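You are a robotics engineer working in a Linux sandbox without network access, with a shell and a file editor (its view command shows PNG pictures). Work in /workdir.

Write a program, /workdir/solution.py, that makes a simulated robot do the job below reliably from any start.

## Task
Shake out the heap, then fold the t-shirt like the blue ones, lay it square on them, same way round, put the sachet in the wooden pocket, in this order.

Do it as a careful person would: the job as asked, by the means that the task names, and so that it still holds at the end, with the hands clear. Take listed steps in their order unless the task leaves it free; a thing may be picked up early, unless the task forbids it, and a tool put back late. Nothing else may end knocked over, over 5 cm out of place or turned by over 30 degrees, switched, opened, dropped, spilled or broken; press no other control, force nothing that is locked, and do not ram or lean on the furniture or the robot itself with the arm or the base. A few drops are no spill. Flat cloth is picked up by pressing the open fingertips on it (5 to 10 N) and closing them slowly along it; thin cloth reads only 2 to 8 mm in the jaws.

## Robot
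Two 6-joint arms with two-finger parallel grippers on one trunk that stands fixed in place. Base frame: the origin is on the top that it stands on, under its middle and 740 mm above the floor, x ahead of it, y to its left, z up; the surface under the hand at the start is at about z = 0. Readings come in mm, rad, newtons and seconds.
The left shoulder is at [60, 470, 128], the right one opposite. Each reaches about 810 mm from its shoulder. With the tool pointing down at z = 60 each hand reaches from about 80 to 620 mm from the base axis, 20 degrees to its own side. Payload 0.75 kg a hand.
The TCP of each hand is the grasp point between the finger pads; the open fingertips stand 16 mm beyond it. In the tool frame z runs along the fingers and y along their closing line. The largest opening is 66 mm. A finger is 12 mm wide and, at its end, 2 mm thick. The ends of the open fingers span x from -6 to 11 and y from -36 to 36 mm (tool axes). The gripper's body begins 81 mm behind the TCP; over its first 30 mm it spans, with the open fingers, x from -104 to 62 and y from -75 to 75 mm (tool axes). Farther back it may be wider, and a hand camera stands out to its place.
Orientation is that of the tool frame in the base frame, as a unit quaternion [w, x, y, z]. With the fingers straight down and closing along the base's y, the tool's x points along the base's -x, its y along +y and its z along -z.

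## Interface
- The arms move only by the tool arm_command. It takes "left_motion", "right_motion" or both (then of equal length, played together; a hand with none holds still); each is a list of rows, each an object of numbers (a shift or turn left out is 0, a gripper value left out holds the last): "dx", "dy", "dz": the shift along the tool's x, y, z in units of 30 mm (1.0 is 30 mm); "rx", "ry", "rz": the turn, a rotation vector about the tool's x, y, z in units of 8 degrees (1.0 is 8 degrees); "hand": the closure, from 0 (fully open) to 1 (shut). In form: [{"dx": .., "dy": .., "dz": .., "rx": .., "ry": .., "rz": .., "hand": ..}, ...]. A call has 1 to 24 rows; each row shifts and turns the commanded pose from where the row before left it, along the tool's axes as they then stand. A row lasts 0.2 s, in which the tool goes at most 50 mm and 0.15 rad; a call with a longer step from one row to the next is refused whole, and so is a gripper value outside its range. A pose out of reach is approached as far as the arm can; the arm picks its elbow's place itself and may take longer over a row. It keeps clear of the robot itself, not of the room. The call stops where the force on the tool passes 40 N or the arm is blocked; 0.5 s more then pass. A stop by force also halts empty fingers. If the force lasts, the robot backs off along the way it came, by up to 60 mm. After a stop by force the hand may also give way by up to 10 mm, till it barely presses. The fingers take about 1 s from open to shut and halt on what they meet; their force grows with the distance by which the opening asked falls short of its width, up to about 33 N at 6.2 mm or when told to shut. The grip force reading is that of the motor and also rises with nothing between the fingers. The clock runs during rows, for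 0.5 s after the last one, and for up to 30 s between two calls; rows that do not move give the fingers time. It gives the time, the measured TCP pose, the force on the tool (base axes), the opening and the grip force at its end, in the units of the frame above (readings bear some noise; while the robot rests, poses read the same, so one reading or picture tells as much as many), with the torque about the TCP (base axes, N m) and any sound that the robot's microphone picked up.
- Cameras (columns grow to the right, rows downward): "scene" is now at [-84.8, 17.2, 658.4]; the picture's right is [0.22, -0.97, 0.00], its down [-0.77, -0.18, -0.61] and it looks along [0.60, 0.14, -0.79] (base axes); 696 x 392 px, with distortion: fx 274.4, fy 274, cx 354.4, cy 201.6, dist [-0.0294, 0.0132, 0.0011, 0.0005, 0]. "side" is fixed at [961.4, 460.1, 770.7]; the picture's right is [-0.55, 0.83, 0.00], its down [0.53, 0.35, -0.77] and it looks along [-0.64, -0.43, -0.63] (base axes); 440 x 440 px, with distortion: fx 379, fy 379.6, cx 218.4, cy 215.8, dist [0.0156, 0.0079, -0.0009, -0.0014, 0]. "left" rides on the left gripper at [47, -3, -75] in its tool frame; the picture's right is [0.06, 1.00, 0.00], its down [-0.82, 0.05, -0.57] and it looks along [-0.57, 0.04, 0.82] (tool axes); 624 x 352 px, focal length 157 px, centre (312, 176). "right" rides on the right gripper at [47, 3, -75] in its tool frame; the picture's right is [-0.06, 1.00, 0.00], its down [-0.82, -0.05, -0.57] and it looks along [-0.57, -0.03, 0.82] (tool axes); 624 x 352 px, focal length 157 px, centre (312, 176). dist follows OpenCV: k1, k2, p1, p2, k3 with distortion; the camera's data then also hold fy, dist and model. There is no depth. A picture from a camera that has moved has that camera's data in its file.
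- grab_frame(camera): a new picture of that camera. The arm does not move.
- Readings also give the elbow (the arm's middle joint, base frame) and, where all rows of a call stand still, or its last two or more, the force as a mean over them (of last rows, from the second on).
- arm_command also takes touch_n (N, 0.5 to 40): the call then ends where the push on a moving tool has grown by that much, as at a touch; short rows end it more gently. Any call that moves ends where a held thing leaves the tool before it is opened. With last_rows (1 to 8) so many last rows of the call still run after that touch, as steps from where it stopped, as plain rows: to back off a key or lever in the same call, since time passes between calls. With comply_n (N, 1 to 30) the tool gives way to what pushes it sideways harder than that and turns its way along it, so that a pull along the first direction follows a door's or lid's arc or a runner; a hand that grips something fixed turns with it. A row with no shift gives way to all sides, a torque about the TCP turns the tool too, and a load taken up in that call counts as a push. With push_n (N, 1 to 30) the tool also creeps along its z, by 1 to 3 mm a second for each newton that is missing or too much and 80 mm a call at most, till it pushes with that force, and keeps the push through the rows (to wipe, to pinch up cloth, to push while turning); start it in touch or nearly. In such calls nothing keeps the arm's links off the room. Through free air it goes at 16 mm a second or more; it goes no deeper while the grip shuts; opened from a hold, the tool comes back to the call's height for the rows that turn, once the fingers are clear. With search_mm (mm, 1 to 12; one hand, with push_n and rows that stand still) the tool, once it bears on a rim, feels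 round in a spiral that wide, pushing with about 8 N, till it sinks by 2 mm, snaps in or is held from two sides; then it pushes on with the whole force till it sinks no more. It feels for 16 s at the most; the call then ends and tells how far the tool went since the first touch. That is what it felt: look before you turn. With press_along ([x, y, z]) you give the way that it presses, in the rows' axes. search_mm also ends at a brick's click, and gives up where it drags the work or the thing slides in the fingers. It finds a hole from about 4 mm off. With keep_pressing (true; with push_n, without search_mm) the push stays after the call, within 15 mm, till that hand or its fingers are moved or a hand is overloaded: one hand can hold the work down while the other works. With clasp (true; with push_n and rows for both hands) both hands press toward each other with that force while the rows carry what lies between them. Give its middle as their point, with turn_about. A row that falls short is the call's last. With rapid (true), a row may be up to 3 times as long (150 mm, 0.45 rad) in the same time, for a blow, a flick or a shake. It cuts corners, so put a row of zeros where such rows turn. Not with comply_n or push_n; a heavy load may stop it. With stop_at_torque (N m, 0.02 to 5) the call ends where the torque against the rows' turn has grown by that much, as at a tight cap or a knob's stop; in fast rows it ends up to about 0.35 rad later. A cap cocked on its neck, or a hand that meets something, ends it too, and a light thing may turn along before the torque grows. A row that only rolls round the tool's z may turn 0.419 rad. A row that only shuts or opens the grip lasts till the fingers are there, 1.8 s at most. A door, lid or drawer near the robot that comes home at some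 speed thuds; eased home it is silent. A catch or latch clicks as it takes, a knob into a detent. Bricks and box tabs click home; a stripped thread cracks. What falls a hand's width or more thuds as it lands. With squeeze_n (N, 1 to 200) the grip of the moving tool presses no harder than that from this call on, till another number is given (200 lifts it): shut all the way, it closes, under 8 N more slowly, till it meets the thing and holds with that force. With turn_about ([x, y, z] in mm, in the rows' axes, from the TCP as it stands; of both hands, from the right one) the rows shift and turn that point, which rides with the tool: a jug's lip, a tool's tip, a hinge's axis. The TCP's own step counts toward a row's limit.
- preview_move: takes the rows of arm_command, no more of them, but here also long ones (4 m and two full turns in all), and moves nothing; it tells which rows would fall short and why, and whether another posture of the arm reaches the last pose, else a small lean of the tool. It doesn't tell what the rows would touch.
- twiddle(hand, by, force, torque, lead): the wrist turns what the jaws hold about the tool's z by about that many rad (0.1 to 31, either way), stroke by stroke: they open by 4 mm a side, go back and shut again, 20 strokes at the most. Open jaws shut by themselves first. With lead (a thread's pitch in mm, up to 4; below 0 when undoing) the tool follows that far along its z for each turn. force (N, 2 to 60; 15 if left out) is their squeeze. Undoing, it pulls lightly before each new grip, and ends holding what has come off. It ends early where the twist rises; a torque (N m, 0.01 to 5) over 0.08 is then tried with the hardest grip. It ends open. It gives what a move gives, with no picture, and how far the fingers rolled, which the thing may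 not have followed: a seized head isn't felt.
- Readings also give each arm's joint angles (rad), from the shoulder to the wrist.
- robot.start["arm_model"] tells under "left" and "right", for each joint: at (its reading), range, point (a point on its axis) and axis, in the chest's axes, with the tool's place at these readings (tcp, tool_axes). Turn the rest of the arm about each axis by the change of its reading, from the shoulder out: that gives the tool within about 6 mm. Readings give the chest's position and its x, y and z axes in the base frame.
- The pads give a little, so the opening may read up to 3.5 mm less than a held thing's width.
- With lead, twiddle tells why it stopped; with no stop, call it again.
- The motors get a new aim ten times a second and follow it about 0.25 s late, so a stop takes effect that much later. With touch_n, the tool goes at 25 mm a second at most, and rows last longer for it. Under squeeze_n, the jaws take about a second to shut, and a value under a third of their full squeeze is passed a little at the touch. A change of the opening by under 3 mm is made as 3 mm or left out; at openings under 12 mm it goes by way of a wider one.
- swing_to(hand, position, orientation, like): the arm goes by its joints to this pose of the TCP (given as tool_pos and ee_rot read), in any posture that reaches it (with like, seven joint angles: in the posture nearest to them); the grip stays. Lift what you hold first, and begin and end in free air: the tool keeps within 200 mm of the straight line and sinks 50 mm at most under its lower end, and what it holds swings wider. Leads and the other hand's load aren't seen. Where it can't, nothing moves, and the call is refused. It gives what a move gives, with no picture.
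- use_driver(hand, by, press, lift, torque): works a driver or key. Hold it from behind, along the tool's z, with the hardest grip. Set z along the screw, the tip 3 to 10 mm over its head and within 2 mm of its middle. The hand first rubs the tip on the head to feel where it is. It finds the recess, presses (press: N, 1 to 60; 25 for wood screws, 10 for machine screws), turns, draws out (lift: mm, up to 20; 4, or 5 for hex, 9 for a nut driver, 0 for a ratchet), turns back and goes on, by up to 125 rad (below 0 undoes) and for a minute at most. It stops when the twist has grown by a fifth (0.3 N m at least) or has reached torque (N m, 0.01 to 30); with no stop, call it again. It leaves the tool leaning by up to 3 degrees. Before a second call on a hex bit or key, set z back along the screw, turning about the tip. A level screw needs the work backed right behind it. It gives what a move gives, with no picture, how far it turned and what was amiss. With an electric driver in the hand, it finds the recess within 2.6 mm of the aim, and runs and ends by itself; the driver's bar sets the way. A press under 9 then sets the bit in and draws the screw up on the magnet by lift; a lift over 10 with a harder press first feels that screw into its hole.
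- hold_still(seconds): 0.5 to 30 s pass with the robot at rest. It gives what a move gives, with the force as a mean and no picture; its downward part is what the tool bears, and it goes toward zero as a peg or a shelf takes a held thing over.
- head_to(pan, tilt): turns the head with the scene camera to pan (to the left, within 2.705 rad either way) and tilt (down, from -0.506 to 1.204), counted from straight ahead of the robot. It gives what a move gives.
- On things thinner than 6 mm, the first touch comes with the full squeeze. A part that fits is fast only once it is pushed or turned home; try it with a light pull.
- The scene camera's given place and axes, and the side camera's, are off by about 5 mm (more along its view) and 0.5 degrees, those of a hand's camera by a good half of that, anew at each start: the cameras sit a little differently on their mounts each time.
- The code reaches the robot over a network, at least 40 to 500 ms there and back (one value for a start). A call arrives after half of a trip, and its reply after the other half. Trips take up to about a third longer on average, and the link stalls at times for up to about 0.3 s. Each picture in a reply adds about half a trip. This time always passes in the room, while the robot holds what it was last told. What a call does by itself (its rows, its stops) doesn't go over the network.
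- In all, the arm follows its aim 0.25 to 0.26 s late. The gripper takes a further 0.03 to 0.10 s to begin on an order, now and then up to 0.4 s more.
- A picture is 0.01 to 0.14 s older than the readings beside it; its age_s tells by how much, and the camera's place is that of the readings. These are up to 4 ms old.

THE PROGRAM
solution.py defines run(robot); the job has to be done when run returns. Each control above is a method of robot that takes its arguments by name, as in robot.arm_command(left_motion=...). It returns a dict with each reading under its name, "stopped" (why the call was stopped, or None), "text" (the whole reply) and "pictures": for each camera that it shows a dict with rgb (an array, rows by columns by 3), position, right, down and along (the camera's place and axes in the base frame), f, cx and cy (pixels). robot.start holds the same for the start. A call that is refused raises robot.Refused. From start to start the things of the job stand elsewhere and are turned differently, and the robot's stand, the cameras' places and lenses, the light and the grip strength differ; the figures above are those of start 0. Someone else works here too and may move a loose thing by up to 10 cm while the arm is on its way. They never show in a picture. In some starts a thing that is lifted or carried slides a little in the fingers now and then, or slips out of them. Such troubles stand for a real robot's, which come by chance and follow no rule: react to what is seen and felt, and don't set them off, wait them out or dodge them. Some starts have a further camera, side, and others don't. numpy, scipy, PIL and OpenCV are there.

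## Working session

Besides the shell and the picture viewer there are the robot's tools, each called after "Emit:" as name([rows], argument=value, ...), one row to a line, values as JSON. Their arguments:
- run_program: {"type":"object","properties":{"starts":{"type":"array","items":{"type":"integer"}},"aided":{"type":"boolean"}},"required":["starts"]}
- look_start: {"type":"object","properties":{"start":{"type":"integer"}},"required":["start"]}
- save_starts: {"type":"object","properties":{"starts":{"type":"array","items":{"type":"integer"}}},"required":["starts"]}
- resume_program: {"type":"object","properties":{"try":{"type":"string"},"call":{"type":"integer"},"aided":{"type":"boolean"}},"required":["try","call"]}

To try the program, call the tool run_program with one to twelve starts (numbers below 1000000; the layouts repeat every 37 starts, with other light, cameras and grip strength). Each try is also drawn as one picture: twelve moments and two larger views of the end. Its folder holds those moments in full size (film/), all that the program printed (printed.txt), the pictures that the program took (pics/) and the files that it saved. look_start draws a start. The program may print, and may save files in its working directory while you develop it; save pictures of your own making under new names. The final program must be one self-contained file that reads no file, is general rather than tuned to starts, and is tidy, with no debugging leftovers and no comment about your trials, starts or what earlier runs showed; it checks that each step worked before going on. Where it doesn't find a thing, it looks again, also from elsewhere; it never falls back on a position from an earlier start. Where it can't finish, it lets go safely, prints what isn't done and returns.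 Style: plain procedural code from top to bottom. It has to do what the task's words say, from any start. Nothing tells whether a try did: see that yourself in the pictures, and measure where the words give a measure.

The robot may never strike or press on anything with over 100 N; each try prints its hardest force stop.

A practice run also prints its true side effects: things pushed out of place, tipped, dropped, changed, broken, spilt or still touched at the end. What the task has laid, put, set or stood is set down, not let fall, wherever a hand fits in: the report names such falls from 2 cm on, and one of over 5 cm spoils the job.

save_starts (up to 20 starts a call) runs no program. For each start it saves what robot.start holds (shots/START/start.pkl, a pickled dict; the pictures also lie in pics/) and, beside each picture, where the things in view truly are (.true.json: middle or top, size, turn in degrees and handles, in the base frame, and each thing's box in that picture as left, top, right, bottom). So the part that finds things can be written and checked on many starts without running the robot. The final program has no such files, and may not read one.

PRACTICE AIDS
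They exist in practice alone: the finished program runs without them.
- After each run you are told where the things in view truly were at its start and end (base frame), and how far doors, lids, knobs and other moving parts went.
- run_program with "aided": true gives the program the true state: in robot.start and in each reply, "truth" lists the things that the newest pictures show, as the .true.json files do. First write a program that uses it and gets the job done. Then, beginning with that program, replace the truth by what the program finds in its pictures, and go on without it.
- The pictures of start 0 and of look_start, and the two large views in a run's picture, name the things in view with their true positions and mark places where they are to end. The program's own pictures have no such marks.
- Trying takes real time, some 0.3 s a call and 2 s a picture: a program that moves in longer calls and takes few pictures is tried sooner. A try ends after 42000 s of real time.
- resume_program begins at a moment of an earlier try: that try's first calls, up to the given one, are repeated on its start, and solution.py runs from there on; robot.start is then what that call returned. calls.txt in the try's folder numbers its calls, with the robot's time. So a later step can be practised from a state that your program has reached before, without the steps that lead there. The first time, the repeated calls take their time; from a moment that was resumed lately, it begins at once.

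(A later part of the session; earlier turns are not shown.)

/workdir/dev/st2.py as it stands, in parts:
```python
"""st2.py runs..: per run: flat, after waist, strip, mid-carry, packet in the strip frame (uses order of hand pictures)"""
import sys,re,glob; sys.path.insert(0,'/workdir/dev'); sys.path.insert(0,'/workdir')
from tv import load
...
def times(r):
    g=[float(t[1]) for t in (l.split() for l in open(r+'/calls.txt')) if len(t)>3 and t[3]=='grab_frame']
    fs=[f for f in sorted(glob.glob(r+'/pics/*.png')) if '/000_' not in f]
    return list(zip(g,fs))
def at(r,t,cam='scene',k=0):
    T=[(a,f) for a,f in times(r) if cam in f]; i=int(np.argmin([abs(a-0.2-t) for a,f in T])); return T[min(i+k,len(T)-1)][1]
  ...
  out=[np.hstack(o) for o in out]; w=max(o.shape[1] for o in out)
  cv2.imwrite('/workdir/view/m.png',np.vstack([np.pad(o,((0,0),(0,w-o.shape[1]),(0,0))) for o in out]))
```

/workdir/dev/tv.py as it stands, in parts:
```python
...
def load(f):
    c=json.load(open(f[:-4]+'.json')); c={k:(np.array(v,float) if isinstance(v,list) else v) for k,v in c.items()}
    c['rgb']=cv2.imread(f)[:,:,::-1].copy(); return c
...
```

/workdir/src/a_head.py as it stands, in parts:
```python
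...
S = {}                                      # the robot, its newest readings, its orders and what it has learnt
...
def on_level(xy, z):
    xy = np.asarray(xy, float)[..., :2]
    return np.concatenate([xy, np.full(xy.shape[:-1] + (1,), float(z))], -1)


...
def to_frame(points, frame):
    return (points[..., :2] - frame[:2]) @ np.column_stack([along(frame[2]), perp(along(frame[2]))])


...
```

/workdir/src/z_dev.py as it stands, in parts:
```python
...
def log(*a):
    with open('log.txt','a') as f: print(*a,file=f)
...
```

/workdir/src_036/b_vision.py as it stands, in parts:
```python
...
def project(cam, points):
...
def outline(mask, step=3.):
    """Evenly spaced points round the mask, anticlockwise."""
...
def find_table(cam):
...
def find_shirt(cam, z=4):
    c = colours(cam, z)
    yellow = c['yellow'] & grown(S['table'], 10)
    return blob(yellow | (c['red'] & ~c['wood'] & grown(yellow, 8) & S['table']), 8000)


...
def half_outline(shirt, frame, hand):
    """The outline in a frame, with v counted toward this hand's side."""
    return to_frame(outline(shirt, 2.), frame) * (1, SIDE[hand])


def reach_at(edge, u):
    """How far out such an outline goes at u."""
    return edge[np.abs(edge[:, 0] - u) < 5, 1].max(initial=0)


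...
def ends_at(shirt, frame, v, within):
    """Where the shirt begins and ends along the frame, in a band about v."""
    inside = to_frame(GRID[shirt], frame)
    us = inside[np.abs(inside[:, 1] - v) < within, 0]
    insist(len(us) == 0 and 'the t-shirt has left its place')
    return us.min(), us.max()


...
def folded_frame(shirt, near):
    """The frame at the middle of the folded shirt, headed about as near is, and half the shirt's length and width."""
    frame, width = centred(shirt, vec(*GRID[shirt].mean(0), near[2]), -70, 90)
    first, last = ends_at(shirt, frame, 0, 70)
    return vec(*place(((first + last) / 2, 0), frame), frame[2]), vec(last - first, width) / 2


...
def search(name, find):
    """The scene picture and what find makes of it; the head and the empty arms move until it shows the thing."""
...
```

```bash
cd /workdir/runs && python3 ../dev/pst2.py hem 037_start148; grep -E "frame \[|shake out" 037_start148/log.txt | cut -c1-150; for r in 03[567]_*; do echo -n "$r "; grep -E "^   frame \[" $r/log.txt | tail -1 | tr '\n' ' '; grep -A1 "shake out" $r/log.txt | tail -1 | grep -o "top_z': [0-9.]*\|lies_open': [0-9.]*" | tr '\n' ' '; grep -m1 -o "strip \[[^]]*\] \[[^]]*\]" $r/log.txt; done
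```

```text
037  148 l try 1 w  2.2 z   4.0 ->   3.9 F 14.8 ->  8.6 span 32 moved [ -1. -13.] edges ['2.0', '-3.0'] 
037  148 r try 1 w  0.0 z   1.3 ->   1.9 F 10.4 ->  6.0 span 31 moved [-2. 11.] edges ['8.0', '1.0'] <<<<
037  148 r try 2 w  0.0 z   2.4 ->   2.5 F  8.2 -> 10.3 span 31 moved [-1.  9.] edges ['9.0', '0.0'] <<<<
037  148 r try 3 w  0.0 z   2.8 ->   1.7 F  6.6 -> 10.3 span 40 moved [-2. 12.] edges ['7.0', '2.0'] <<<<
037  148 l try 1 w  2.2 z   4.1 ->   4.0 F 14.9 ->  7.1 span 31 moved [ -0. -10.] edges ['7.0', '5.0'] 
037  148 r try 1 w  0.0 z   1.5 ->   1.5 F 20.9 ->  7.5 span 31 moved [-2. 12.] edges ['2.0', '5.0'] <<<<
037  148 r try 2 w  1.3 z   2.3 ->   2.0 F  9.3 -> 10.8 span 31 moved [-0.  8.] edges ['0.0', '4.0'] <<<<
037  148 r try 3 w  1.9 z   2.8 ->   1.5 F 13.7 ->  8.9 span 40 moved [-5. 12.] edges ['2.0', '4.0'] 
037  148 l try 1 w  2.6 z   3.4 ->   3.1 F  7.6 -> 13.9 span 31 moved [  2. -12.] edges ['4.0', '2.0'] 
037  148 r try 1 w  2.2 z   5.4 ->   4.5 F 14.3 -> 10.6 span 31 moved [1. 9.] edges ['None', 'None'] 
== 3.6 shake out [None] hem 16.0 area 30884.0 print False
   frame [ 495.2  -12.2 -177.1] width 325 cover 0.82
== 35.9 shake out [None, 'spread'] hem 1.3 area 114068.0 print False
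   frame [ 484.9  -16.8 -178.5] width 321 cover 0.788
== 67.3 shake out [None, 'spread', 'mishap'] hem 4.2 area 111820.0 print False
== 112.3 shake out [None, 'spread', 'mishap', 'hem'] hem 5.1 area 144640.0 print False
   frame [135.1 -43.1   2.6] width 303 cover 0.997
== 143.2 shake out [None, 'spread', 'mishap', 'hem', 'hem'] hem 4.1 area 131096.0 print False
   half [118. 102.] frame [238.4 -18.1  -2.9] grips {'left': array([68., 60.]), 'right': array([ 71., -60.])}
035_start129    frame [133.2 -39.1  -0.5] width 306 cover 0.999 top_z': 35.0 lies_open': 0.92 strip [330.2 -41.5   1.5] [-205.  221.]
035_start130    frame [125.  -33.2  -3.4] width 315 cover 1.0 top_z': 28.0 lies_open': 0.92 strip [319.8 -47.6  -2.6] [-212.  224.]
035_start131    frame [111.  -41.2  -1.3] width 321 cover 1.0 top_z': 30.0 lies_open': 0.94 strip [310.4 -48.8   0.4] [-213.  224.]
035_start132    frame [123.3 -68.9  -3.3] width 318 cover 1.0 top_z': 25.0 lies_open': 0.95 strip [321.1 -77.1  -1.1] [-209.  228.]
035_start133    frame [139.3 -47.9   4.5] width 304 cover 1.0 top_z': 34.0 lies_open': 0.9 strip [335.7 -23.2   8.6] [-207.  225.]
035_start134    frame [122.9 -37.7  -3.9] width 322 cover 1.0 top_z': 34.0 lies_open': 0.93 strip [325.6 -54.7  -2.8] [-215.  228.]
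035_start135    frame [120.7 -55.8  -1.1] width 320 cover 1.0 top_z': 21.0 lies_open': 0.96 strip [ 3.214e+02 -6.040e+01  1.000e-01] [-211.  227.]
035_start136    frame [ 1.268e+02 -5.100e+00  1.000e-01] width 320 cover 1.0 top_z': 19.0 lies_open': 0.99 strip [324.9  -2.3   1. ] [-210.  228.]
035_start137    frame [131.  -86.6  -1.1] width 319 cover 1.0 top_z': 22.0 lies_open': 0.96 strip [330.8 -85.1   1.3] [-211.  228.]
035_start138    frame [127.6 -46.1   1.8] width 322 cover 1.0 top_z': 33.0 lies_open': 0.94 strip [329.2 -49.4   1.4] [-212.  224.]
035_start140    frame [120.1 -28.6  -2.6] width 316 cover 1.0 top_z': 39.0 lies_open': 0.93 strip [320.9 -50.7  -3. ] [-211.  228.]
035_start178    frame [105.8  53.8   4.5] width 311 cover 1.0 top_z': 26.0 lies_open': 0.93 strip [299.6  74.    4.2] [-209.  228.]
036_start129    frame [136.4 -41.4   2.1] width 305 cover 0.998 top_z': 34.0 lies_open': 0.91 strip [334.4 -38.6   2.6] [-209.  216.]
036_start130    frame [121.4 -30.3   0.3] width 316 cover 1.0 top_z': 27.0 lies_open': 0.93 strip [323.5 -23.1   0.8] [-210.  227.]
036_start131    frame [112.2 -45.6   1.6] width 323 cover 1.0 top_z': 21.0 lies_open': 0.97 strip [313.1 -52.2  -0.6] [-212.  226.]
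036_start132    frame [121.  -56.6  -4.7] width 312 cover 1.0 top_z': 23.0 lies_open': 0.95 strip [316.1 -75.5  -3.6] [-207.  231.]
036_start133    frame [137.4 -55.3  -0.2] width 314 cover 1.0 top_z': 29.0 lies_open': 0.91 strip [ 3.203e+02 -5.340e+01  1.000e-01] [-200.  224.]
036_start134    frame [119.3 -38.   -3.1] width 322 cover 1.0 top_z': 26.0 lies_open': 0.96 strip [316.7 -54.   -1.5] [-211.  230.]
036_start135    frame [118.9 -54.1   0.3] width 315 cover 1.0 top_z': 23.0 lies_open': 0.93 strip [315.9 -53.5  -0.8] [-206.  235.]
036_start136    frame [123.2  -5.3  -0.3] width 318 cover 1.0 top_z': 27.0 lies_open': 0.96 strip [321.6   1.    3. ] [-207.  226.]
036_start137    frame [129.2 -89.2   1.4] width 321 cover 1.0 top_z': 22.0 lies_open': 0.97 strip [320.7 -80.    2.3] [-203.  229.]
036_start138    frame [ 1.253e+02 -3.950e+01 -1.000e-01] width 315 cover 1.0 top_z': 30.0 lies_open': 0.95 strip [319.4 -34.6   4.7] [-207.  237.]
036_start140    frame [122.2 -25.5  -3.6] width 311 cover 1.0 top_z': 31.0 lies_open': 0.93 strip [319.6 -36.   -2.8] [-210.  225.]
036_start178    frame [102.6  50.1   2.3] width 311 cover 1.0 top_z': 30.0 lies_open': 0.91 strip [298.3  69.7   2.6] [-209.  224.]
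037_start142    frame [125.4 -40.1   1.1] width 319 cover 1.0 top_z': 28.0 lies_open': 0.93 strip [326.2 -32.9   2.4] [-212.  228.]
037_start143    frame [126.9 -56.6   3.5] width 318 cover 1.0 top_z': 30.0 lies_open': 0.94 strip [326.9 -33.1   5.4] [-207.  231.]
037_start144    frame [118.4 -34.6  -2.6] width 320 cover 1.0 top_z': 22.0 lies_open': 0.94 strip [317.6 -48.   -1.8] [-209.  229.]
037_start145    frame [123.8 -77.4   3.3] width 319 cover 1.0 top_z': 22.0 lies_open': 0.98 strip [321.4 -68.7   3.3] [-210.  225.]
037_start146    frame [118.8  -8.   -1.2] width 321 cover 1.0 top_z': 20.0 lies_open': 0.96 strip [322.7 -14.1  -0.6] [-213.  235.]
037_start147    frame [130.2 -42.9   1.2] width 322 cover 1.0 top_z': 22.0 lies_open': 0.98 strip [333.6 -28.5   6.8] [-213.  229.]
037_start148    frame [135.1 -43.1   2.6] width 303 cover 0.997 top_z': 32.0 lies_open': 0.83 strip [301.4 -33.    1.9] [-185.  244.]
037_start149    frame [136.4 -46.7  -6.2] width 320 cover 1.0 top_z': 33.0 lies_open': 0.94 strip [328.  -72.   -6.9] [-202.  238.]
037_start150    frame [125.7 -61.2  -1.5] width 317 cover 1.0 top_z': 25.0 lies_open': 0.92 strip [317.8 -67.3   1.5] [-200.  237.]
037_start151    frame [119.5 -38.2  -1. ] width 315 cover 1.0 top_z': 32.0 lies_open': 0.9 strip [319.9 -44.8   0.6] [-210.  227.]
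037_start152    frame [130.9 -36.5  -1.6] width 323 cover 1.0 top_z': 23.0 lies_open': 0.97 strip [ 3.351e+02 -4.220e+01  1.000e-01] [-213.  225.]
037_start153    frame [128.2 -59.3   0.6] width 317 cover 1.0 top_z': 29.0 lies_open': 0.94 strip [324.7 -60.3   2. ] [-207.  224.]
```

```bash
cd /workdir/runs && sed -n '/^== 35.9/,/^== 67.3/p' 037_start148/log.txt | cut -c1-420; cat > ../dev/hp.py <<'EOF'
"""hp.py run cam t0 t1: the pictures of a camera between two times"""
import sys; sys.path.insert(0,'/workdir/dev'); sys.path.insert(0,'/workdir')
from st2 import times
import cv2,numpy as np,os
r,cam,a,b=sys.argv[1:5]; ims=[]
for t,f in times(r):
    if any(c in f for c in cam.split(',')) and float(a)<=t<=float(b):
        im=cv2.imread(f); im=cv2.resize(im,(624,int(624*im.shape[0]/im.shape[1]))); im=np.pad(im,((0,max(0,352-im.shape[0])),(0,0),(0,0)))[:352]
        cv2.putText(im,'%.1f %s'%(t,os.path.basename(f)),(4,18),0,0.6,(0,0,255),2); ims.append(im)
while len(ims)%3: ims.append(ims[0]*0)
cv2.imwrite('/workdir/view/m.png',np.vstack([np.hstack(ims[i:i+3]) for i in range(0,len(ims),3)]))
EOF
python3 ../dev/hp.py 037_start148 right,scene 35 92
```

```text
== 35.9 shake out [None, 'spread'] hem 1.3 area 114068.0 print False
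      truth {'centre': [273.0, -24.0, 8.0], 'corners': [[153.0, 210.0, 6.0], [168.0, -262.0, 10.0], [482.0, -171.0, 2.0], [468.0, 141.0, 10.0]], 'top_z': 30.0, 'own_corners': [[482.0, -171.0, 2.0], [468.0, 141.0, 10.0], [159.0, 204.0, 10.0], [171.0, -247.0, 15.0]], 'lies_open': 0.73, 'neck': [251.0, -26.0, 2.0]}
   place [120. -50.] room 73
   match left [-16. -12.] miss 0.022
   edge left 2.0 rely 1.0
   edge left -3.0 rely 1.0
   match right [-20. -16.] miss 0.008
   edge right 8.0 rely 1.0
   edge right 1.0 rely 1.0
   lag {'left': array([ 1.2, -0.5,  5.6]), 'right': array([ -2.2,   1.4, -10.1])} F {'left': np.float64(2.3), 'right': np.float64(-0.6)}
[down] t=41.8
    l tip=[457.1 130.1   4. ] err=[1.  0.  9.4] F=[-3.2, 1.5, 14.8] w=31.5 g=1.5
    r tip=[ 470.1 -182.3    7. ] err=[-0.4  2.5  0.4] F=[2.9, 1.6, 1.0] w=31.2 g=0.1
[down] t=42.7
    r tip=[ 470.1 -182.4    4.4] err=[-0.4  2.4  4.8] F=[1.4, 2.9, 2.7] w=31.2 g=0.1
[down] t=43.6
    r tip=[ 470.9 -182.     1.3] err=[0.4 2.8 8.9] F=[-4.4, -1.2, 10.4] w=31.2 g=0.3
[pinch] t=45.6
    l tip=[455.7 117.    3.9] err=[ 4.   2.5 10.2] F=[-2.9, 6.1, 8.6] w=2.2 g=32.9
    r tip=[ 468.9 -171.     1.9] err=[ 3.9 -1.4 10.3] F=[-2.7, -4.6, 6.0] w=0.0 g=24.8
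   MISSED ['right']
   match right [-20. -14.] miss 0.013
   edge right 9.0 rely 1.0
   edge right 0.0 rely 1.0
   lag {'right': array([0.2, 1.1, 6.5])} F {'right': np.float64(2.5)}
[down] t=51.3
    r tip=[ 465.2 -176.7    2.4] err=[2.2 3.1 8.2] F=[1.0, 1.1, 5.2] w=31.0 g=0.1
[down] t=52.2
    r tip=[ 466.2 -175.8    2.4] err=[ 3.2  3.9 12.7] F=[-0.7, 1.0, 8.2] w=30.9 g=0.0
[pinch] t=54.3
    r tip=[ 465.  -166.4    2.5] err=[ 7.4 -1.5 14.3] F=[-2.4, -5.8, 10.3] w=0.0 g=25.9
   MISSED ['right']
   match right [-22. -14.] miss 0.015
   edge right 7.0 rely 1.0
   edge right 2.0 rely 1.0
   lag {'right': array([0.8, 2. , 6.7])} F {'right': np.float64(1.7)}
[down] t=60.0
    r tip=[ 460.8 -175.     2.8] err=[1.3 3.6 8.6] F=[-0.9, 0.2, 6.6] w=40.0 g=0.0
[pinch] t=62.1
    r tip=[ 458.4 -162.8    1.7] err=[ 5.2 -1.7 13.5] F=[-3.2, -6.1, 10.3] w=0.0 g=25.9
   MISSED ['right']
   MISHAP RuntimeError: the fingers get no hold of the t-shirt
[mishap] t=64.0
    l tip=[455.9 114.9   4.3] err=[ 4.2  0.4 10.6] F=[-0.9, 2.4, 9.1] w=2.2 g=32.8
    r tip=[ 450.5 -161.3    3.9] err=[-2.7 -0.1 -6.8] F=[-1.1, -0.3, -0.7] w=39.8 g=0.1
   frame [ 484.9  -16.8 -178.5] width 321 cover 0.788
   reach [563, 507]
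== 67.3 shake out [None, 'spread', 'mishap'] hem 4.2 area 111820.0 print False
```

View /workdir/view/m.png

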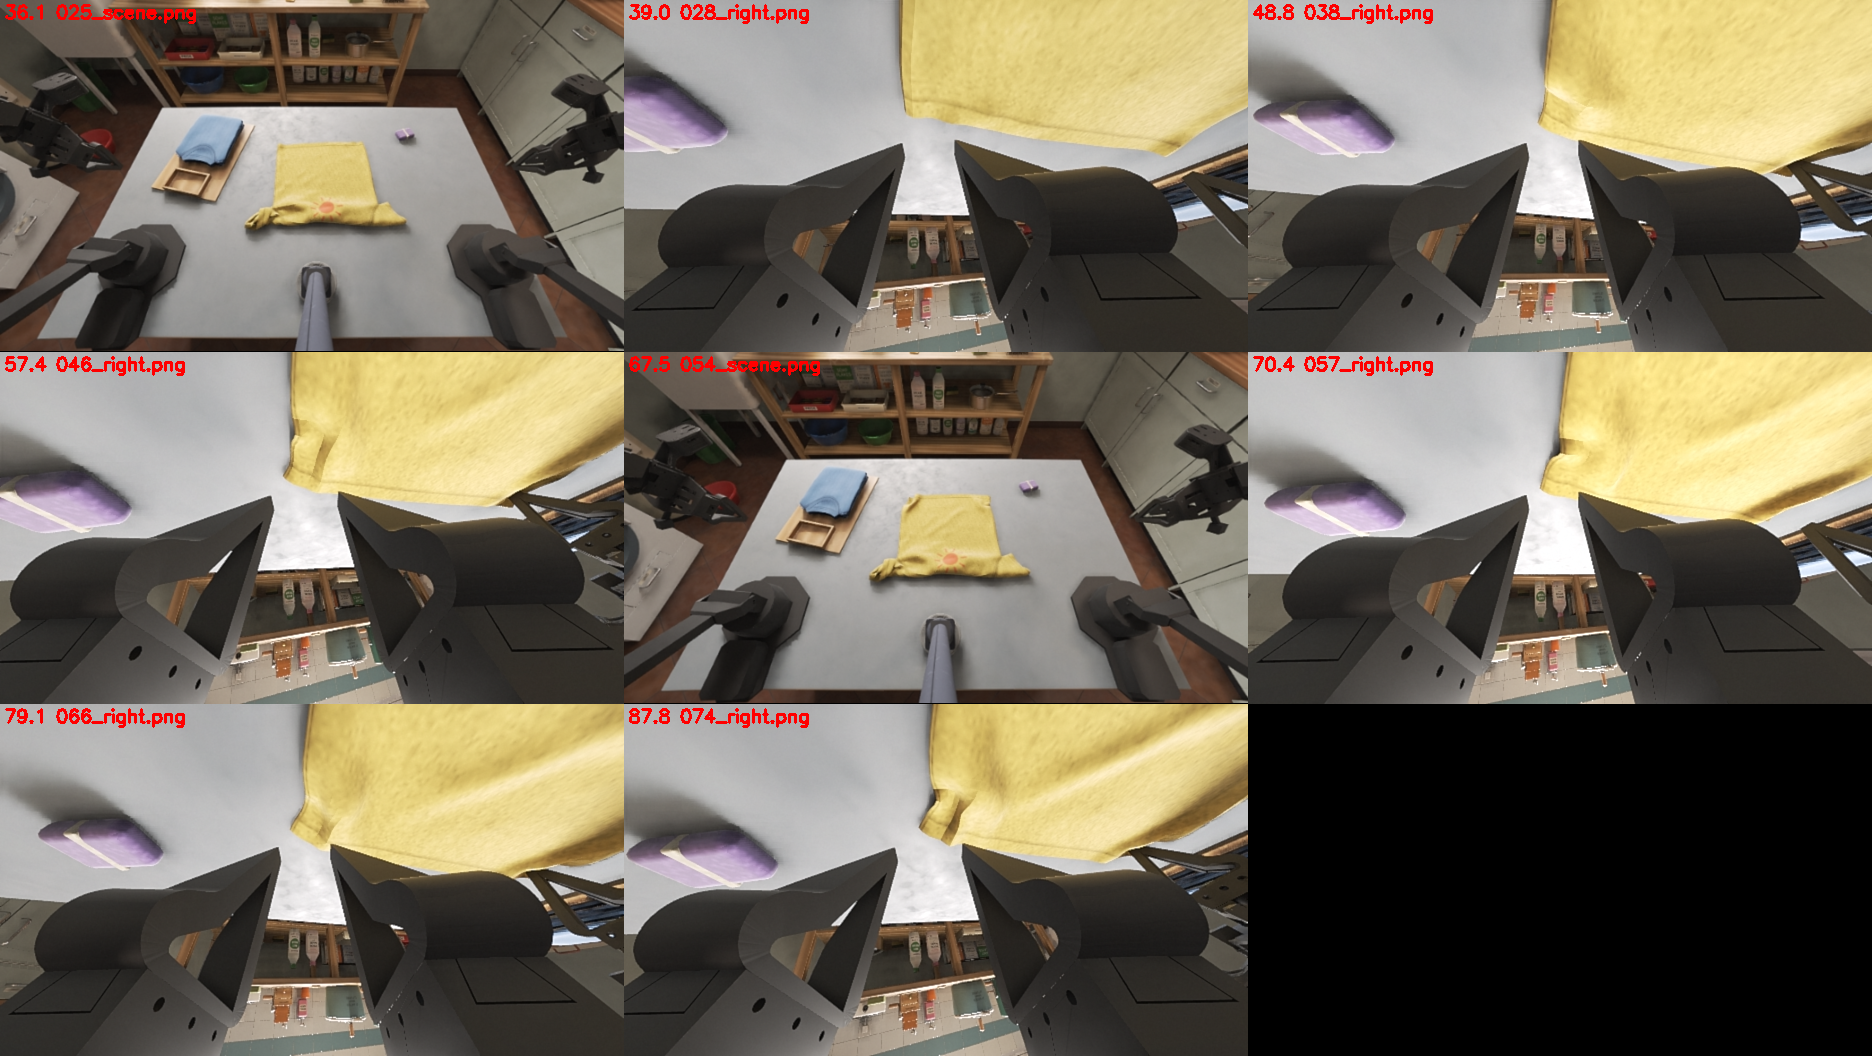

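```bash
cd /workdir/runs && for r in 03[67]_*; do echo -n "$r "; grep -A1 "== .* packet" $r/log.txt | tail -1 | grep -o "top_z': [0-9.]*" | tr '\n' ' ';  grep -A1 "on pile" $r/log.txt | tail -1 | grep -o "top_z': [0-9.]*\|lies_open': [0-9.]*\|centre': [^]]*]" | tr '\n' ' '; echo; done; sed -n '/^== 251.3/,$p' 037_start150/log.txt | cut -c1-330; python3 ../dev/hp.py 037_start150 left,scene 258 280
```

```text
036_start129 top_z': 45.0 centre': [368.0, 188.0, 63.0] top_z': 84.0 lies_open': 0.29 
036_start130 top_z': 44.0 centre': [357.0, 231.0, 63.0] top_z': 87.0 lies_open': 0.29 
036_start131 top_z': 53.0 
036_start132 top_z': 45.0 centre': [379.0, 220.0, 62.0] top_z': 84.0 lies_open': 0.3 
036_start133 top_z': 47.0 centre': [369.0, 189.0, 64.0] top_z': 87.0 lies_open': 0.25 
036_start134 top_z': 47.0 centre': [348.0, 202.0, 64.0] top_z': 86.0 lies_open': 0.29 
036_start135 top_z': 47.0 centre': [324.0, 187.0, 63.0] top_z': 89.0 lies_open': 0.28 
036_start136 top_z': 53.0 centre': [336.0, 203.0, 63.0] top_z': 86.0 lies_open': 0.29 
036_start137 top_z': 49.0 centre': [368.0, 180.0, 63.0] top_z': 87.0 lies_open': 0.28 
036_start138 top_z': 42.0 centre': [354.0, 220.0, 64.0] top_z': 87.0 lies_open': 0.3 
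036_start140 top_z': 42.0 centre': [333.0, 198.0, 64.0] top_z': 87.0 lies_open': 0.26 
036_start178 top_z': 53.0 centre': [466.0, 161.0, 63.0] top_z': 88.0 lies_open': 0.29 
037_start142 top_z': 59.0 centre': [398.0, 239.0, 62.0] top_z': 90.0 lies_open': 0.31 
037_start143 top_z': 48.0 centre': [372.0, 245.0, 60.0] top_z': 85.0 lies_open': 0.33 
037_start144 top_z': 42.0 centre': [350.0, 205.0, 63.0] top_z': 84.0 lies_open': 0.3 
037_start145 top_z': 49.0 centre': [333.0, 199.0, 63.0] top_z': 84.0 lies_open': 0.28 
037_start146 top_z': 44.0 centre': [354.0, 240.0, 61.0] top_z': 88.0 lies_open': 0.32 
037_start147 top_z': 45.0 centre': [401.0, 240.0, 62.0] top_z': 83.0 lies_open': 0.3 
037_start148 top_z': 43.0 centre': [375.0, 206.0, 61.0] top_z': 92.0 lies_open': 0.35 
037_start149 top_z': 54.0 centre': [365.0, 205.0, 62.0] top_z': 90.0 lies_open': 0.3 
037_start150 top_z': 44.0 centre': [323.0, 212.0, 66.0] top_z': 90.0 lies_open': 0.27 
037_start151 top_z': 42.0 centre': [388.0, 223.0, 62.0] top_z': 88.0 lies_open': 0.32 
037_start152 top_z': 39.0 centre': [378.0, 230.0, 62.0] top_z': 81.0 lies_open': 0.29 
037_start153 top_z': 47.0 centre': [354.0, 207.0, 61.0] top_z': 84.0 lies_open': 0.31 
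== 251.3 sachet [279.  15.  -1.] in pocket frame 91 -362
      truth {'centre': [413.0, 357.0, 66.0], 'corners': [[277.0, 296.0, 48.0], [480.0, 265.0, 71.0], [524.0, 433.0, 51.0], [292.0, 437.0, 62.0]], 'top_z': 90.0, 'own_corners': [[317.0, 297.0, 58.0], [376.0, 442.0, 62.0], [378.0, 307.0, 81.0], [420.0, 356.0, 57.0]], 'lies_open': 0.27, 'neck': [288.0, 371.0, 38.0]}
       [{'centre': [272.0, 23.0, 11.0], 'yaw': 177.0, 'tilt': 0}, {'top': [239.0, 397.0, 8.0], 'yaw': 80.0}, {'centre': [413.0, 364.0, 39.0], 'yaw': 81.0, 'tilt': 0}, {'centre': [413.0, 376.0, 18.0], 'yaw': 79.0, 'tilt': 0}]
   sachet [279.  15.  -1.] by hand [276.  27.  -2.]
[sachet] t=259.6
    l tip=[272.9  25.6   2.8] err=[  2.4   0.2 -13.2] F=[0.6, -0.2, -0.2] w=41.5 g=7.9
   pocket [247.  387.4  -9.2] by hand [223.  358.9  -9.2]
   STOPPED 270.1 stopped in row 3 (left hand): the force on the tool changed by as much as was asked; the commanded pose now lies on the row's line, as far along as the tool got []
[set down] t=270.1
    l tip=[226.5 356.3  19.8] err=[0. 0. 0.] F=[-0.3, 0.1, 2.1] w=41.5 g=8.5
   reset left [ 0.  0. -6.] [0.243, -0.918, 0.0, 2.131, 0.068, 1.6, -0.183]
== 275.4 sachet [248. 365.  70.] in pocket frame 9 -23
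      truth {'centre': [408.0, 358.0, 66.0], 'corners': [[272.0, 298.0, 48.0], [475.0, 265.0, 71.0], [520.0, 433.0, 51.0], [288.0, 439.0, 62.0]], 'top_z': 90.0, 'own_corners': [[312.0, 298.0, 58.0], [372.0, 443.0, 62.0], [373.0, 307.0, 81.0], [415.0, 357.0, 57.0]], 'lies_open': 0.27, 'neck': [283.0, 372.0, 38.0]}
       [{'centre': [219.0, 353.0, 33.0], 'yaw': 80.0, 'tilt': 28}, {'top': [234.0, 399.0, 8.0], 'yaw': 80.0}, {'centre': [409.0, 365.0, 39.0], 'yaw': 80.0, 'tilt': 0}, {'centre': [408.0, 376.0, 18.0], 'yaw': 79.0, 'tilt': 0}]
end 275.4
```

View /workdir/view/m.png

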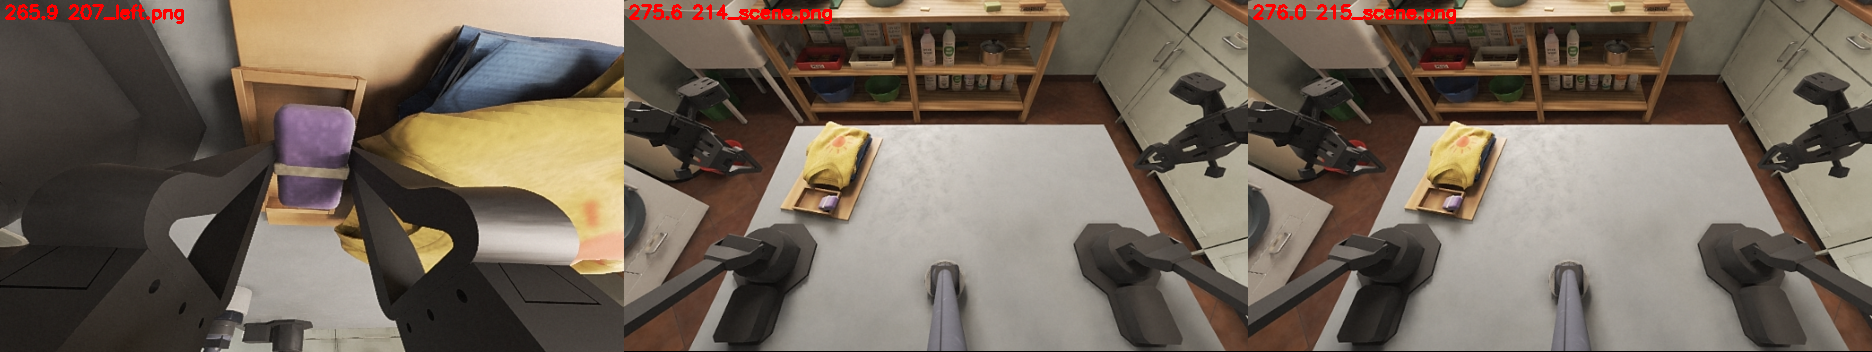

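```bash
cd /workdir/runs && cat > ../dev/sst.py <<'EOF'
import re,sys,numpy as np
A=lambda s:np.array(s.replace(',',' ').split(),float)
for r in sys.argv[1:]:
    try: L=open(r+'/log.txt').read()
    except OSError: continue
    for m in re.finditer(r'\[sachet\] t=\S+\n\s+l tip=\[([^\]]*)\][^\n]*\n\s+pocket \[([^\]]*)\] by hand (None|\[[^\]]*\])(?:.|\n)*?\[set down\] t=\S+\n\s+l tip=\[([^\]]*)\][^\n]*F=\[([^\]]*)\](?:.|\n)*?in pocket frame (\S+) (\S+)\n((?:.*\n){0,2})',L):
        h=A(m[1])[2]; b=A(m[2]); s=None if m[3]=='None' else A(m[3][1:-1]); tip=A(m[4])
        off=np.array([A(x) for x in re.findall(r'match left \[([^\]]*)\]',L)]).mean(0); off2=np.array([A(x) for x in re.findall(r'match right \[([^\]]*)\]',L)]).mean(0)
        wb=[A(y)-A(x) for x,y in re.findall(r'   board \[([^\]]*)\] by hand \[([^\]]*)\]',L)]
        t=re.search(r"\[\{'centre': \[([^\]]*)\], 'yaw': (\S+), 'tilt': (\S+)\}, \{'top': \[([^\]]*)\], 'yaw': (\S+)\}",m[8]); tr=''
        if t:
            d=A(t[1])[:2]-A(t[4])[:2]; a=np.radians(float(t[5])-90); tr='true u %4.0f v %4.0f z %2.0f'%(d@(np.cos(a),np.sin(a)),d@(-np.sin(a),np.cos(a)),A(t[1])[2])
        print(r[:3],r.split('start')[-1].rjust(4),'hand-scene',None if s is None else np.round(s-b),'usual',np.round((off+off2)/2),'wall',np.round(wb[0][:2]) if wb else None,'touch %5.1f'%(tip[2]-8-h),'h %4.1f'%h,'seen',m[6],m[7],tr)
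EOF
python3 ../dev/sst.py 02[6-9]_* 03*
```

```text
027  113 hand-scene [-2. -3.  3.] usual [-1. -8.] wall [8. 3.] touch   2.0 h  4.8 seen 7 3 true u    1 v   -6 z 19
027  114 hand-scene [ 8.  0. -2.] usual [ 7. -4.] wall [9. 2.] touch   0.9 h  4.9 seen 12 -3 true u    3 v   -6 z 19
027  117 hand-scene [-8. -3.  4.] usual [-3.  3.] wall [-16.   6.] touch  -2.7 h 14.3 seen 10 -15 true u   -1 v  -24 z 19
027  141 hand-scene None usual [9. 0.] wall [12. -6.] touch   1.2 h  5.1 seen -2 17 true u   -4 v    1 z 19
035  129 hand-scene None usual [  3. -10.] wall [9. 0.] touch   4.8 h  3.7 seen 8 -6 true u   -0 v  -18 z 19
035  130 hand-scene None usual [-3. -6.] wall [-9. -8.] touch   1.9 h  4.9 seen 12 0 true u    5 v   -6 z 19
035  131 hand-scene [-2.  0.  2.] usual [-3.  2.] wall [-4.  0.] touch   0.2 h 18.5 seen 9 -5 true u   -0 v   -8 z 19
035  132 hand-scene None usual [ 7. -1.] wall [3. 3.] touch   6.1 h  4.9 seen 10 3 true u    5 v   -9 z 19
035  133 hand-scene [14.  2.  3.] usual [16.  2.] wall [ 8. -8.] touch   2.6 h  6.6 seen 17 2 true u    6 v   -3 z 19
035  134 hand-scene [-6.  0.  2.] usual [-8.  1.] wall [-4. -2.] touch   0.1 h 14.7 seen 11 4 true u    4 v   -3 z 19
035  135 hand-scene [-12.  -4.   3.] usual [-11.   2.] wall [-12.   4.] touch  -3.2 h  6.3 seen 8 -2 true u    3 v   -8 z 19
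035  136 hand-scene [ 0. -6.  2.] usual [2. 5.] wall [-9. -2.] touch  -4.9 h 12.6 seen 14 -2 true u    5 v   -9 z 19
035  137 hand-scene [-4. -3.  0.] usual [-2.  7.] wall [-3.  6.] touch  -0.2 h 10.4 seen 14 2 true u    5 v   -8 z 19
035  138 hand-scene [-3. -4.  2.] usual [-6. -3.] wall [ 0. -6.] touch   1.1 h  6.9 seen 14 -2 true u    4 v   -6 z 19
035  140 hand-scene [-8. -8.  0.] usual [ -9. -10.] wall [-2. -8.] touch  -1.7 h  3.7 seen 7 2 true u   -2 v   -6 z 19
035  178 hand-scene [  2. -18.   0.] usual [ 0. -7.] wall [  0. -18.] touch   2.4 h  4.8 seen 5 14 true u    1 v   -2 z 19
037  142 hand-scene [-3. -4. -3.] usual [-1. -7.] wall [ 8. -9.] touch   8.9 h  5.0 seen 8 14 true u    0 v    5 z 19
037  143 hand-scene None usual [2. 2.] wall [10.  2.] touch   2.4 h  5.0 seen 8 6 true u    0 v   -1 z 19
037  144 hand-scene [-4. -3.  0.] usual [-9. -3.] wall [ -6. -24.] touch  -2.1 h  7.8 seen 10 0 true u    4 v   -4 z 19
037  145 hand-scene [-8. -2.  2.] usual [-5. -0.] wall [-10.  -2.] touch  -0.9 h  4.1 seen 2 -1 true u   -2 v   -5 z 19
037  146 hand-scene [-6. -3.  2.] usual [-20.  -5.] wall [-9. -9.] touch   0.0 h 14.7 seen 16 10 true u    6 v    3 z 19
037  147 hand-scene [-3. -6. -2.] usual [-2. -2.] wall [ 3. -4.] touch  -1.3 h  5.0 seen 10 2 true u    3 v   -5 z 19
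037  148 hand-scene [-9. -9. -2.] usual [-20. -12.] wall [ -3. -14.] touch   6.5 h  5.9 seen 11 13 true u    1 v    2 z 19
037  149 hand-scene None usual [5. 4.] wall [2. 0.] touch   2.0 h  5.0 seen 11 5 true u    1 v   -4 z 19
037  150 hand-scene [-24. -28.   0.] usual [-18.   7.] wall [-3. 20.] touch   9.0 h  2.8 seen 9 -23 true u   -7 v  -48 z 33
037  151 hand-scene [ 8. -2.  0.] usual [ 6. -2.] wall [ 8. -2.] touch   4.7 h  3.5 seen 12 -4 true u    5 v   -7 z 19
037  152 hand-scene [-3. -4.  2.] usual [-10.  -7.] wall [ -4. -12.] touch   2.7 h  3.9 seen 10 9 true u    2 v    2 z 19
037  153 hand-scene None usual [6. 1.] wall [8. 4.] touch   0.7 h  6.1 seen 11 -7 true u   -1 v   -9 z 19
```

```bash
cd /workdir/runs && cat > ../dev/pk.py <<'EOF'
import sys,glob,re,os; sys.path.insert(0,'/workdir/dev'); sys.path.insert(0,'/workdir')
from tv import load
import numpy as np, cv2, solution as m
from st2 import times, at
m.log=lambda *a:None
for r in sys.argv[1:]:
    L=open(r+'/log.txt').read(); g=re.findall(r'hang pile \[([^\]]*)\]',L); s=re.findall(r'strip \[([^\]]*)\]',L)
    if not g: continue
    pile=np.array(g[-1].split(),float); fr=np.array(s[-1].split(),float)
    tp=float(re.findall(r'== ([\d.]+) packet',L)[-1]); to=float(re.findall(r'== ([\d.]+) on pile',L)[-1])
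    m.S['table']=m.find_table(load(sorted(glob.glob(r+'/pics/*_scene.png'))[1]))
    sh=m.find_shirt(load(at(r,tp))); f,half=m.folded_frame(sh,fr)
    def feat(sh,f):
        R=np.array([[m.reach_at(m.half_outline(sh,f,h),u) for u in range(-80,100,6)] for h in m.HANDS])
        E=m.outline(sh,2.); e=m.to_frame(E,f)
        box=np.ptp(e,axis=0); return R,box,sh.sum()*4/box.prod()
    R,box,fill=feat(sh,f)
    sq=m.ends_at(sh,f,55,5)[1]-m.ends_at(sh,f,-55,5)[1]
    s2=m.find_shirt(load(at(r,to)),64); R2,box2,fill2=feat(s2,pile)
    print(r[:3],r.split('start')[-1].rjust(4),'packet box',box.round(),'w %3d'%(2*half[1]),'fill %.2f'%fill,'out',(R.max(1)-np.median(R,1)).round(),'sq %3d'%sq,'turn %3d'%(f[2]-fr[2]),'| pile box',box2.round(),'fill %.2f'%fill2,'out',(R2.max(1)-np.median(R2,1)).round())
EOF
python3 ../dev/pk.py 035_* 036_* 037_*
```

```text
035  129 packet box [242. 210.] w 198 fill 0.87 out [7. 8.] sq   5 turn   0 | pile box [235. 243.] fill 0.85 out [ 5. 18.]
035  130 packet box [242. 191.] w 186 fill 0.92 out [4. 1.] sq  -1 turn   0 | pile box [244. 200.] fill 0.89 out [6. 6.]
035  131 packet box [248. 205.] w 200 fill 0.92 out [2. 3.] sq   0 turn  -1 | pile box [252. 229.] fill 0.89 out [ 1. 13.]
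035  132 packet box [244. 212.] w 203 fill 0.90 out [2. 6.] sq   2 turn  -4 | pile box [238. 243.] fill 0.85 out [ 8. 17.]
035  133 packet box [237. 192.] w 186 fill 0.90 out [4. 3.] sq  -3 turn  -2 | pile box [241. 220.] fill 0.81 out [19.  3.]
035  134 packet box [254. 204.] w 200 fill 0.90 out [2. 2.] sq   6 turn  -1 | pile box [251. 224.] fill 0.87 out [ 3. 15.]
035  135 packet box [254. 201.] w 192 fill 0.87 out [5. 6.] sq   7 turn  -1 | pile box [245. 215.] fill 0.88 out [5. 7.]
035  136 packet box [243. 197.] w 189 fill 0.90 out [4. 4.] sq  -1 turn  -1 | pile box [244. 210.] fill 0.88 out [ 3. 15.]
035  137 packet box [239. 198.] w 190 fill 0.90 out [5. 3.] sq   3 turn   1 | pile box [242. 208.] fill 0.87 out [3. 7.]
035  138 packet box [246. 204.] w 197 fill 0.89 out [2. 4.] sq   7 turn   2 | pile box [248. 226.] fill 0.84 out [ 3. 13.]
035  140 packet box [250. 197.] w 192 fill 0.87 out [1. 4.] sq   5 turn  -4 | pile box [255. 212.] fill 0.88 out [ 1. 12.]
035  178 packet box [246. 204.] w 195 fill 0.87 out [3. 5.] sq  -6 turn  -1 | pile box [239. 232.] fill 0.84 out [4. 4.]
036  129 packet box [249. 187.] w 181 fill 0.86 out [4. 3.] sq  21 turn   0 | pile box [234. 198.] fill 0.88 out [ 3. 12.]
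036  130 packet box [243. 200.] w 191 fill 0.88 out [4. 8.] sq   7 turn   0 | pile box [243. 200.] fill 0.89 out [5. 5.]
036  132 packet box [245. 198.] w 191 fill 0.89 out [4. 3.] sq   0 turn  -1 | pile box [236. 201.] fill 0.91 out [4. 5.]
036  133 packet box [234. 181.] w 172 fill 0.87 out [4. 4.] sq  -4 turn  -2 | pile box [239. 184.] fill 0.85 out [1. 5.]
036  134 packet box [241. 192.] w 186 fill 0.90 out [3. 5.] sq   2 turn  -3 | pile box [251. 199.] fill 0.88 out [ 3. 13.]
036  135 packet box [243. 185.] w 179 fill 0.88 out [4. 2.] sq   5 turn   2 | pile box [247. 202.] fill 0.86 out [ 1. 15.]
036  136 packet box [250. 180.] w 174 fill 0.88 out [3. 4.] sq  -9 turn   0 | pile box [254. 202.] fill 0.85 out [ 2. 14.]
036  137 packet box [240. 197.] w 191 fill 0.87 out [4. 3.] sq  -8 turn  -1 | pile box [232. 207.] fill 0.86 out [ 1. 12.]
036  138 packet box [254. 200.] w 196 fill 0.88 out [3. 2.] sq   7 turn   1 | pile box [248. 208.] fill 0.88 out [5. 2.]
036  140 packet box [251. 171.] w 166 fill 0.88 out [4. 1.] sq  11 turn   0 | pile box [252. 203.] fill 0.79 out [ 7. 20.]
036  178 packet box [240. 185.] w 178 fill 0.88 out [6. 2.] sq   8 turn   5 | pile box [236. 220.] fill 0.81 out [11. 16.]
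037  142 packet box [244. 205.] w 200 fill 0.92 out [0. 4.] sq   0 turn  -2 | pile box [242. 228.] fill 0.90 out [3. 3.]
037  143 packet box [250. 207.] w 197 fill 0.86 out [3. 6.] sq  -7 turn   0 | pile box [240. 237.] fill 0.87 out [ 2. 15.]
037  144 packet box [243. 199.] w 191 fill 0.89 out [5. 2.] sq   5 turn   0 | pile box [339. 206.] fill 0.71 out [3. 4.]
037  145 packet box [234. 197.] w 186 fill 0.87 out [10.  2.] sq   3 turn   6 | pile box [235. 200.] fill 0.90 out [3. 2.]
037  146 packet box [250. 203.] w 191 fill 0.88 out [9. 4.] sq  -1 turn   0 | pile box [251. 235.] fill 0.82 out [ 9. 13.]
037  147 packet box [251. 201.] w 190 fill 0.88 out [6. 5.] sq   2 turn  -1 | pile box [264. 214.] fill 0.84 out [7. 4.]
037  148 packet box [242. 240.] w 207 fill 0.72 out [26. 12.] sq  -3 turn  -3 | pile box [263. 282.] fill 0.75 out [ 8. 40.]
037  149 packet box [235. 203.] w 196 fill 0.86 out [5. 7.] sq   0 turn -11 | pile box [245. 213.] fill 0.81 out [ 4. 11.]
037  150 packet box [257. 239.] w 217 fill 0.73 out [13. 19.] sq  22 turn  13 | pile box [256. 191.] fill 0.81 out [11.  9.]
037  151 packet box [246. 208.] w 202 fill 0.91 out [2. 7.] sq   3 turn  -5 | pile box [237. 227.] fill 0.90 out [3. 3.]
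037  152 packet box [242. 191.] w 188 fill 0.93 out [1. 1.] sq  -4 turn  -2 | pile box [237. 221.] fill 0.86 out [ 9. 12.]
037  153 packet box [250. 188.] w 185 fill 0.90 out [2. 1.] sq  -3 turn  -1 | pile box [248. 215.] fill 0.83 out [10. 13.]
```

```bash
cd /workdir/runs && grep -E "shake out|MISHAP|MISSED|packet|STOPPED|stretched|sides" 036_start131/log.txt | cut -c1-170; cat > ../dev/so.py <<'EOF'
"""so.py runs: the shirt at each look of shake_out"""
import sys,re,os; sys.path.insert(0,'/workdir/dev'); sys.path.insert(0,'/workdir')
from tv import load
import numpy as np, cv2, solution as m
from st2 import at
s=float(os.environ.get('S',2.6)); ims=[]; t0=float(os.environ.get('T',0))
for r in sys.argv[1:]:
    for t,mv,hem in re.findall(r"== ([\d.]+) shake out \[([^\]]*)\] hem (\S+)",open(r+'/log.txt').read()):
        if float(t)<t0: continue
        cam=load(at(r,float(t))); xx,yy=np.meshgrid(np.arange(700,30,-s),np.arange(380,-420,-s),indexing='ij')
        im=cv2.remap(cam['rgb'],m.project(cam,m.on_level(np.stack([xx,yy],-1),4)),None,cv2.INTER_LINEAR)[:,:,::-1].copy()
        cv2.putText(im,'%s %.0f %s %s'%(r.split('start')[-1],float(t),mv.split(',')[-1].strip(" '"),hem),(4,16),0,0.55,(0,0,255),2); ims.append(im)
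n=1900//ims[0].shape[1]
while len(ims)%n: ims.append(ims[0]*0)
cv2.imwrite('/workdir/view/m.png',np.vstack([np.hstack(ims[i:i+n]) for i in range(0,len(ims),n)]))
EOF
python3 ../dev/so.py 036_start131 037_start148
```

```text
== 3.3 shake out [None] hem 9.6 area 32220.0 print False
   stretched 221
== 29.6 shake out [None, 'spread'] hem 1.9 area 106612.0 print False
   MISSED ['right']
== 67.9 shake out [None, 'spread', 'hem'] hem 3.8 area 147716.0 print False
== 67.9 sides waist {'left': array([ 55., 158.]), 'right': array([ 55., 158.])}
== 91.7 sides waist {'left': array([55., 86.]), 'right': array([55., 94.])}
== 91.7 sides cuff {'left': array([271., 202.]), 'right': array([270., 217.])}
== 119.0 sides cuff {'left': array([255.,  76.]), 'right': array([233.,  92.])}
== 138.7 packet [200. 240.] [-151.   92.]
   MISHAP RuntimeError: the t-shirt is folded askew
== 141.2 shake out [None] hem inf area 43512.0 print True
   stretched 151.81643417390978
   STOPPED 161.9 stopped in row 5 (left hand): the held thing left the tool; the commanded pose is now the measured one []
   MISHAP RuntimeError: stopped in row 5 (left hand): the held thing left the tool; the commanded pose is now the measured one
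== 175.4 shake out [None, 'put down'] hem 17.1 area 40848.0 print False
   stretched 173.6997394678161
== 210.7 shake out [None, 'put down', 'spread'] hem inf area 39500.0 print False
   stretched 144.4023219677695
== 233.9 shake out [None, 'put down', 'spread', 'spread'] hem 8.9 area 72020.0 print False
   stretched 203
== 261.7 shake out [None, 'put down', 'spread', 'spread', 'spread'] hem 2.1 area 97156.0 print False
== 286.9 shake out [None, 'put down', 'spread', 'spread', 'spread', 'hem'] hem 2.3 area 146848.0 print False
== 286.9 sides waist {'left': array([ 55., 162.]), 'right': array([ 55., 162.])}
== 310.9 sides waist {'left': array([55., 85.]), 'right': array([55., 89.])}
== 310.9 sides cuff {'left': array([306., 180.]), 'right': array([254., 218.])}
    shirt = fold_in_sides(shirt, frame)
  File "solution.py", line 1166, in fold_in_sides
```

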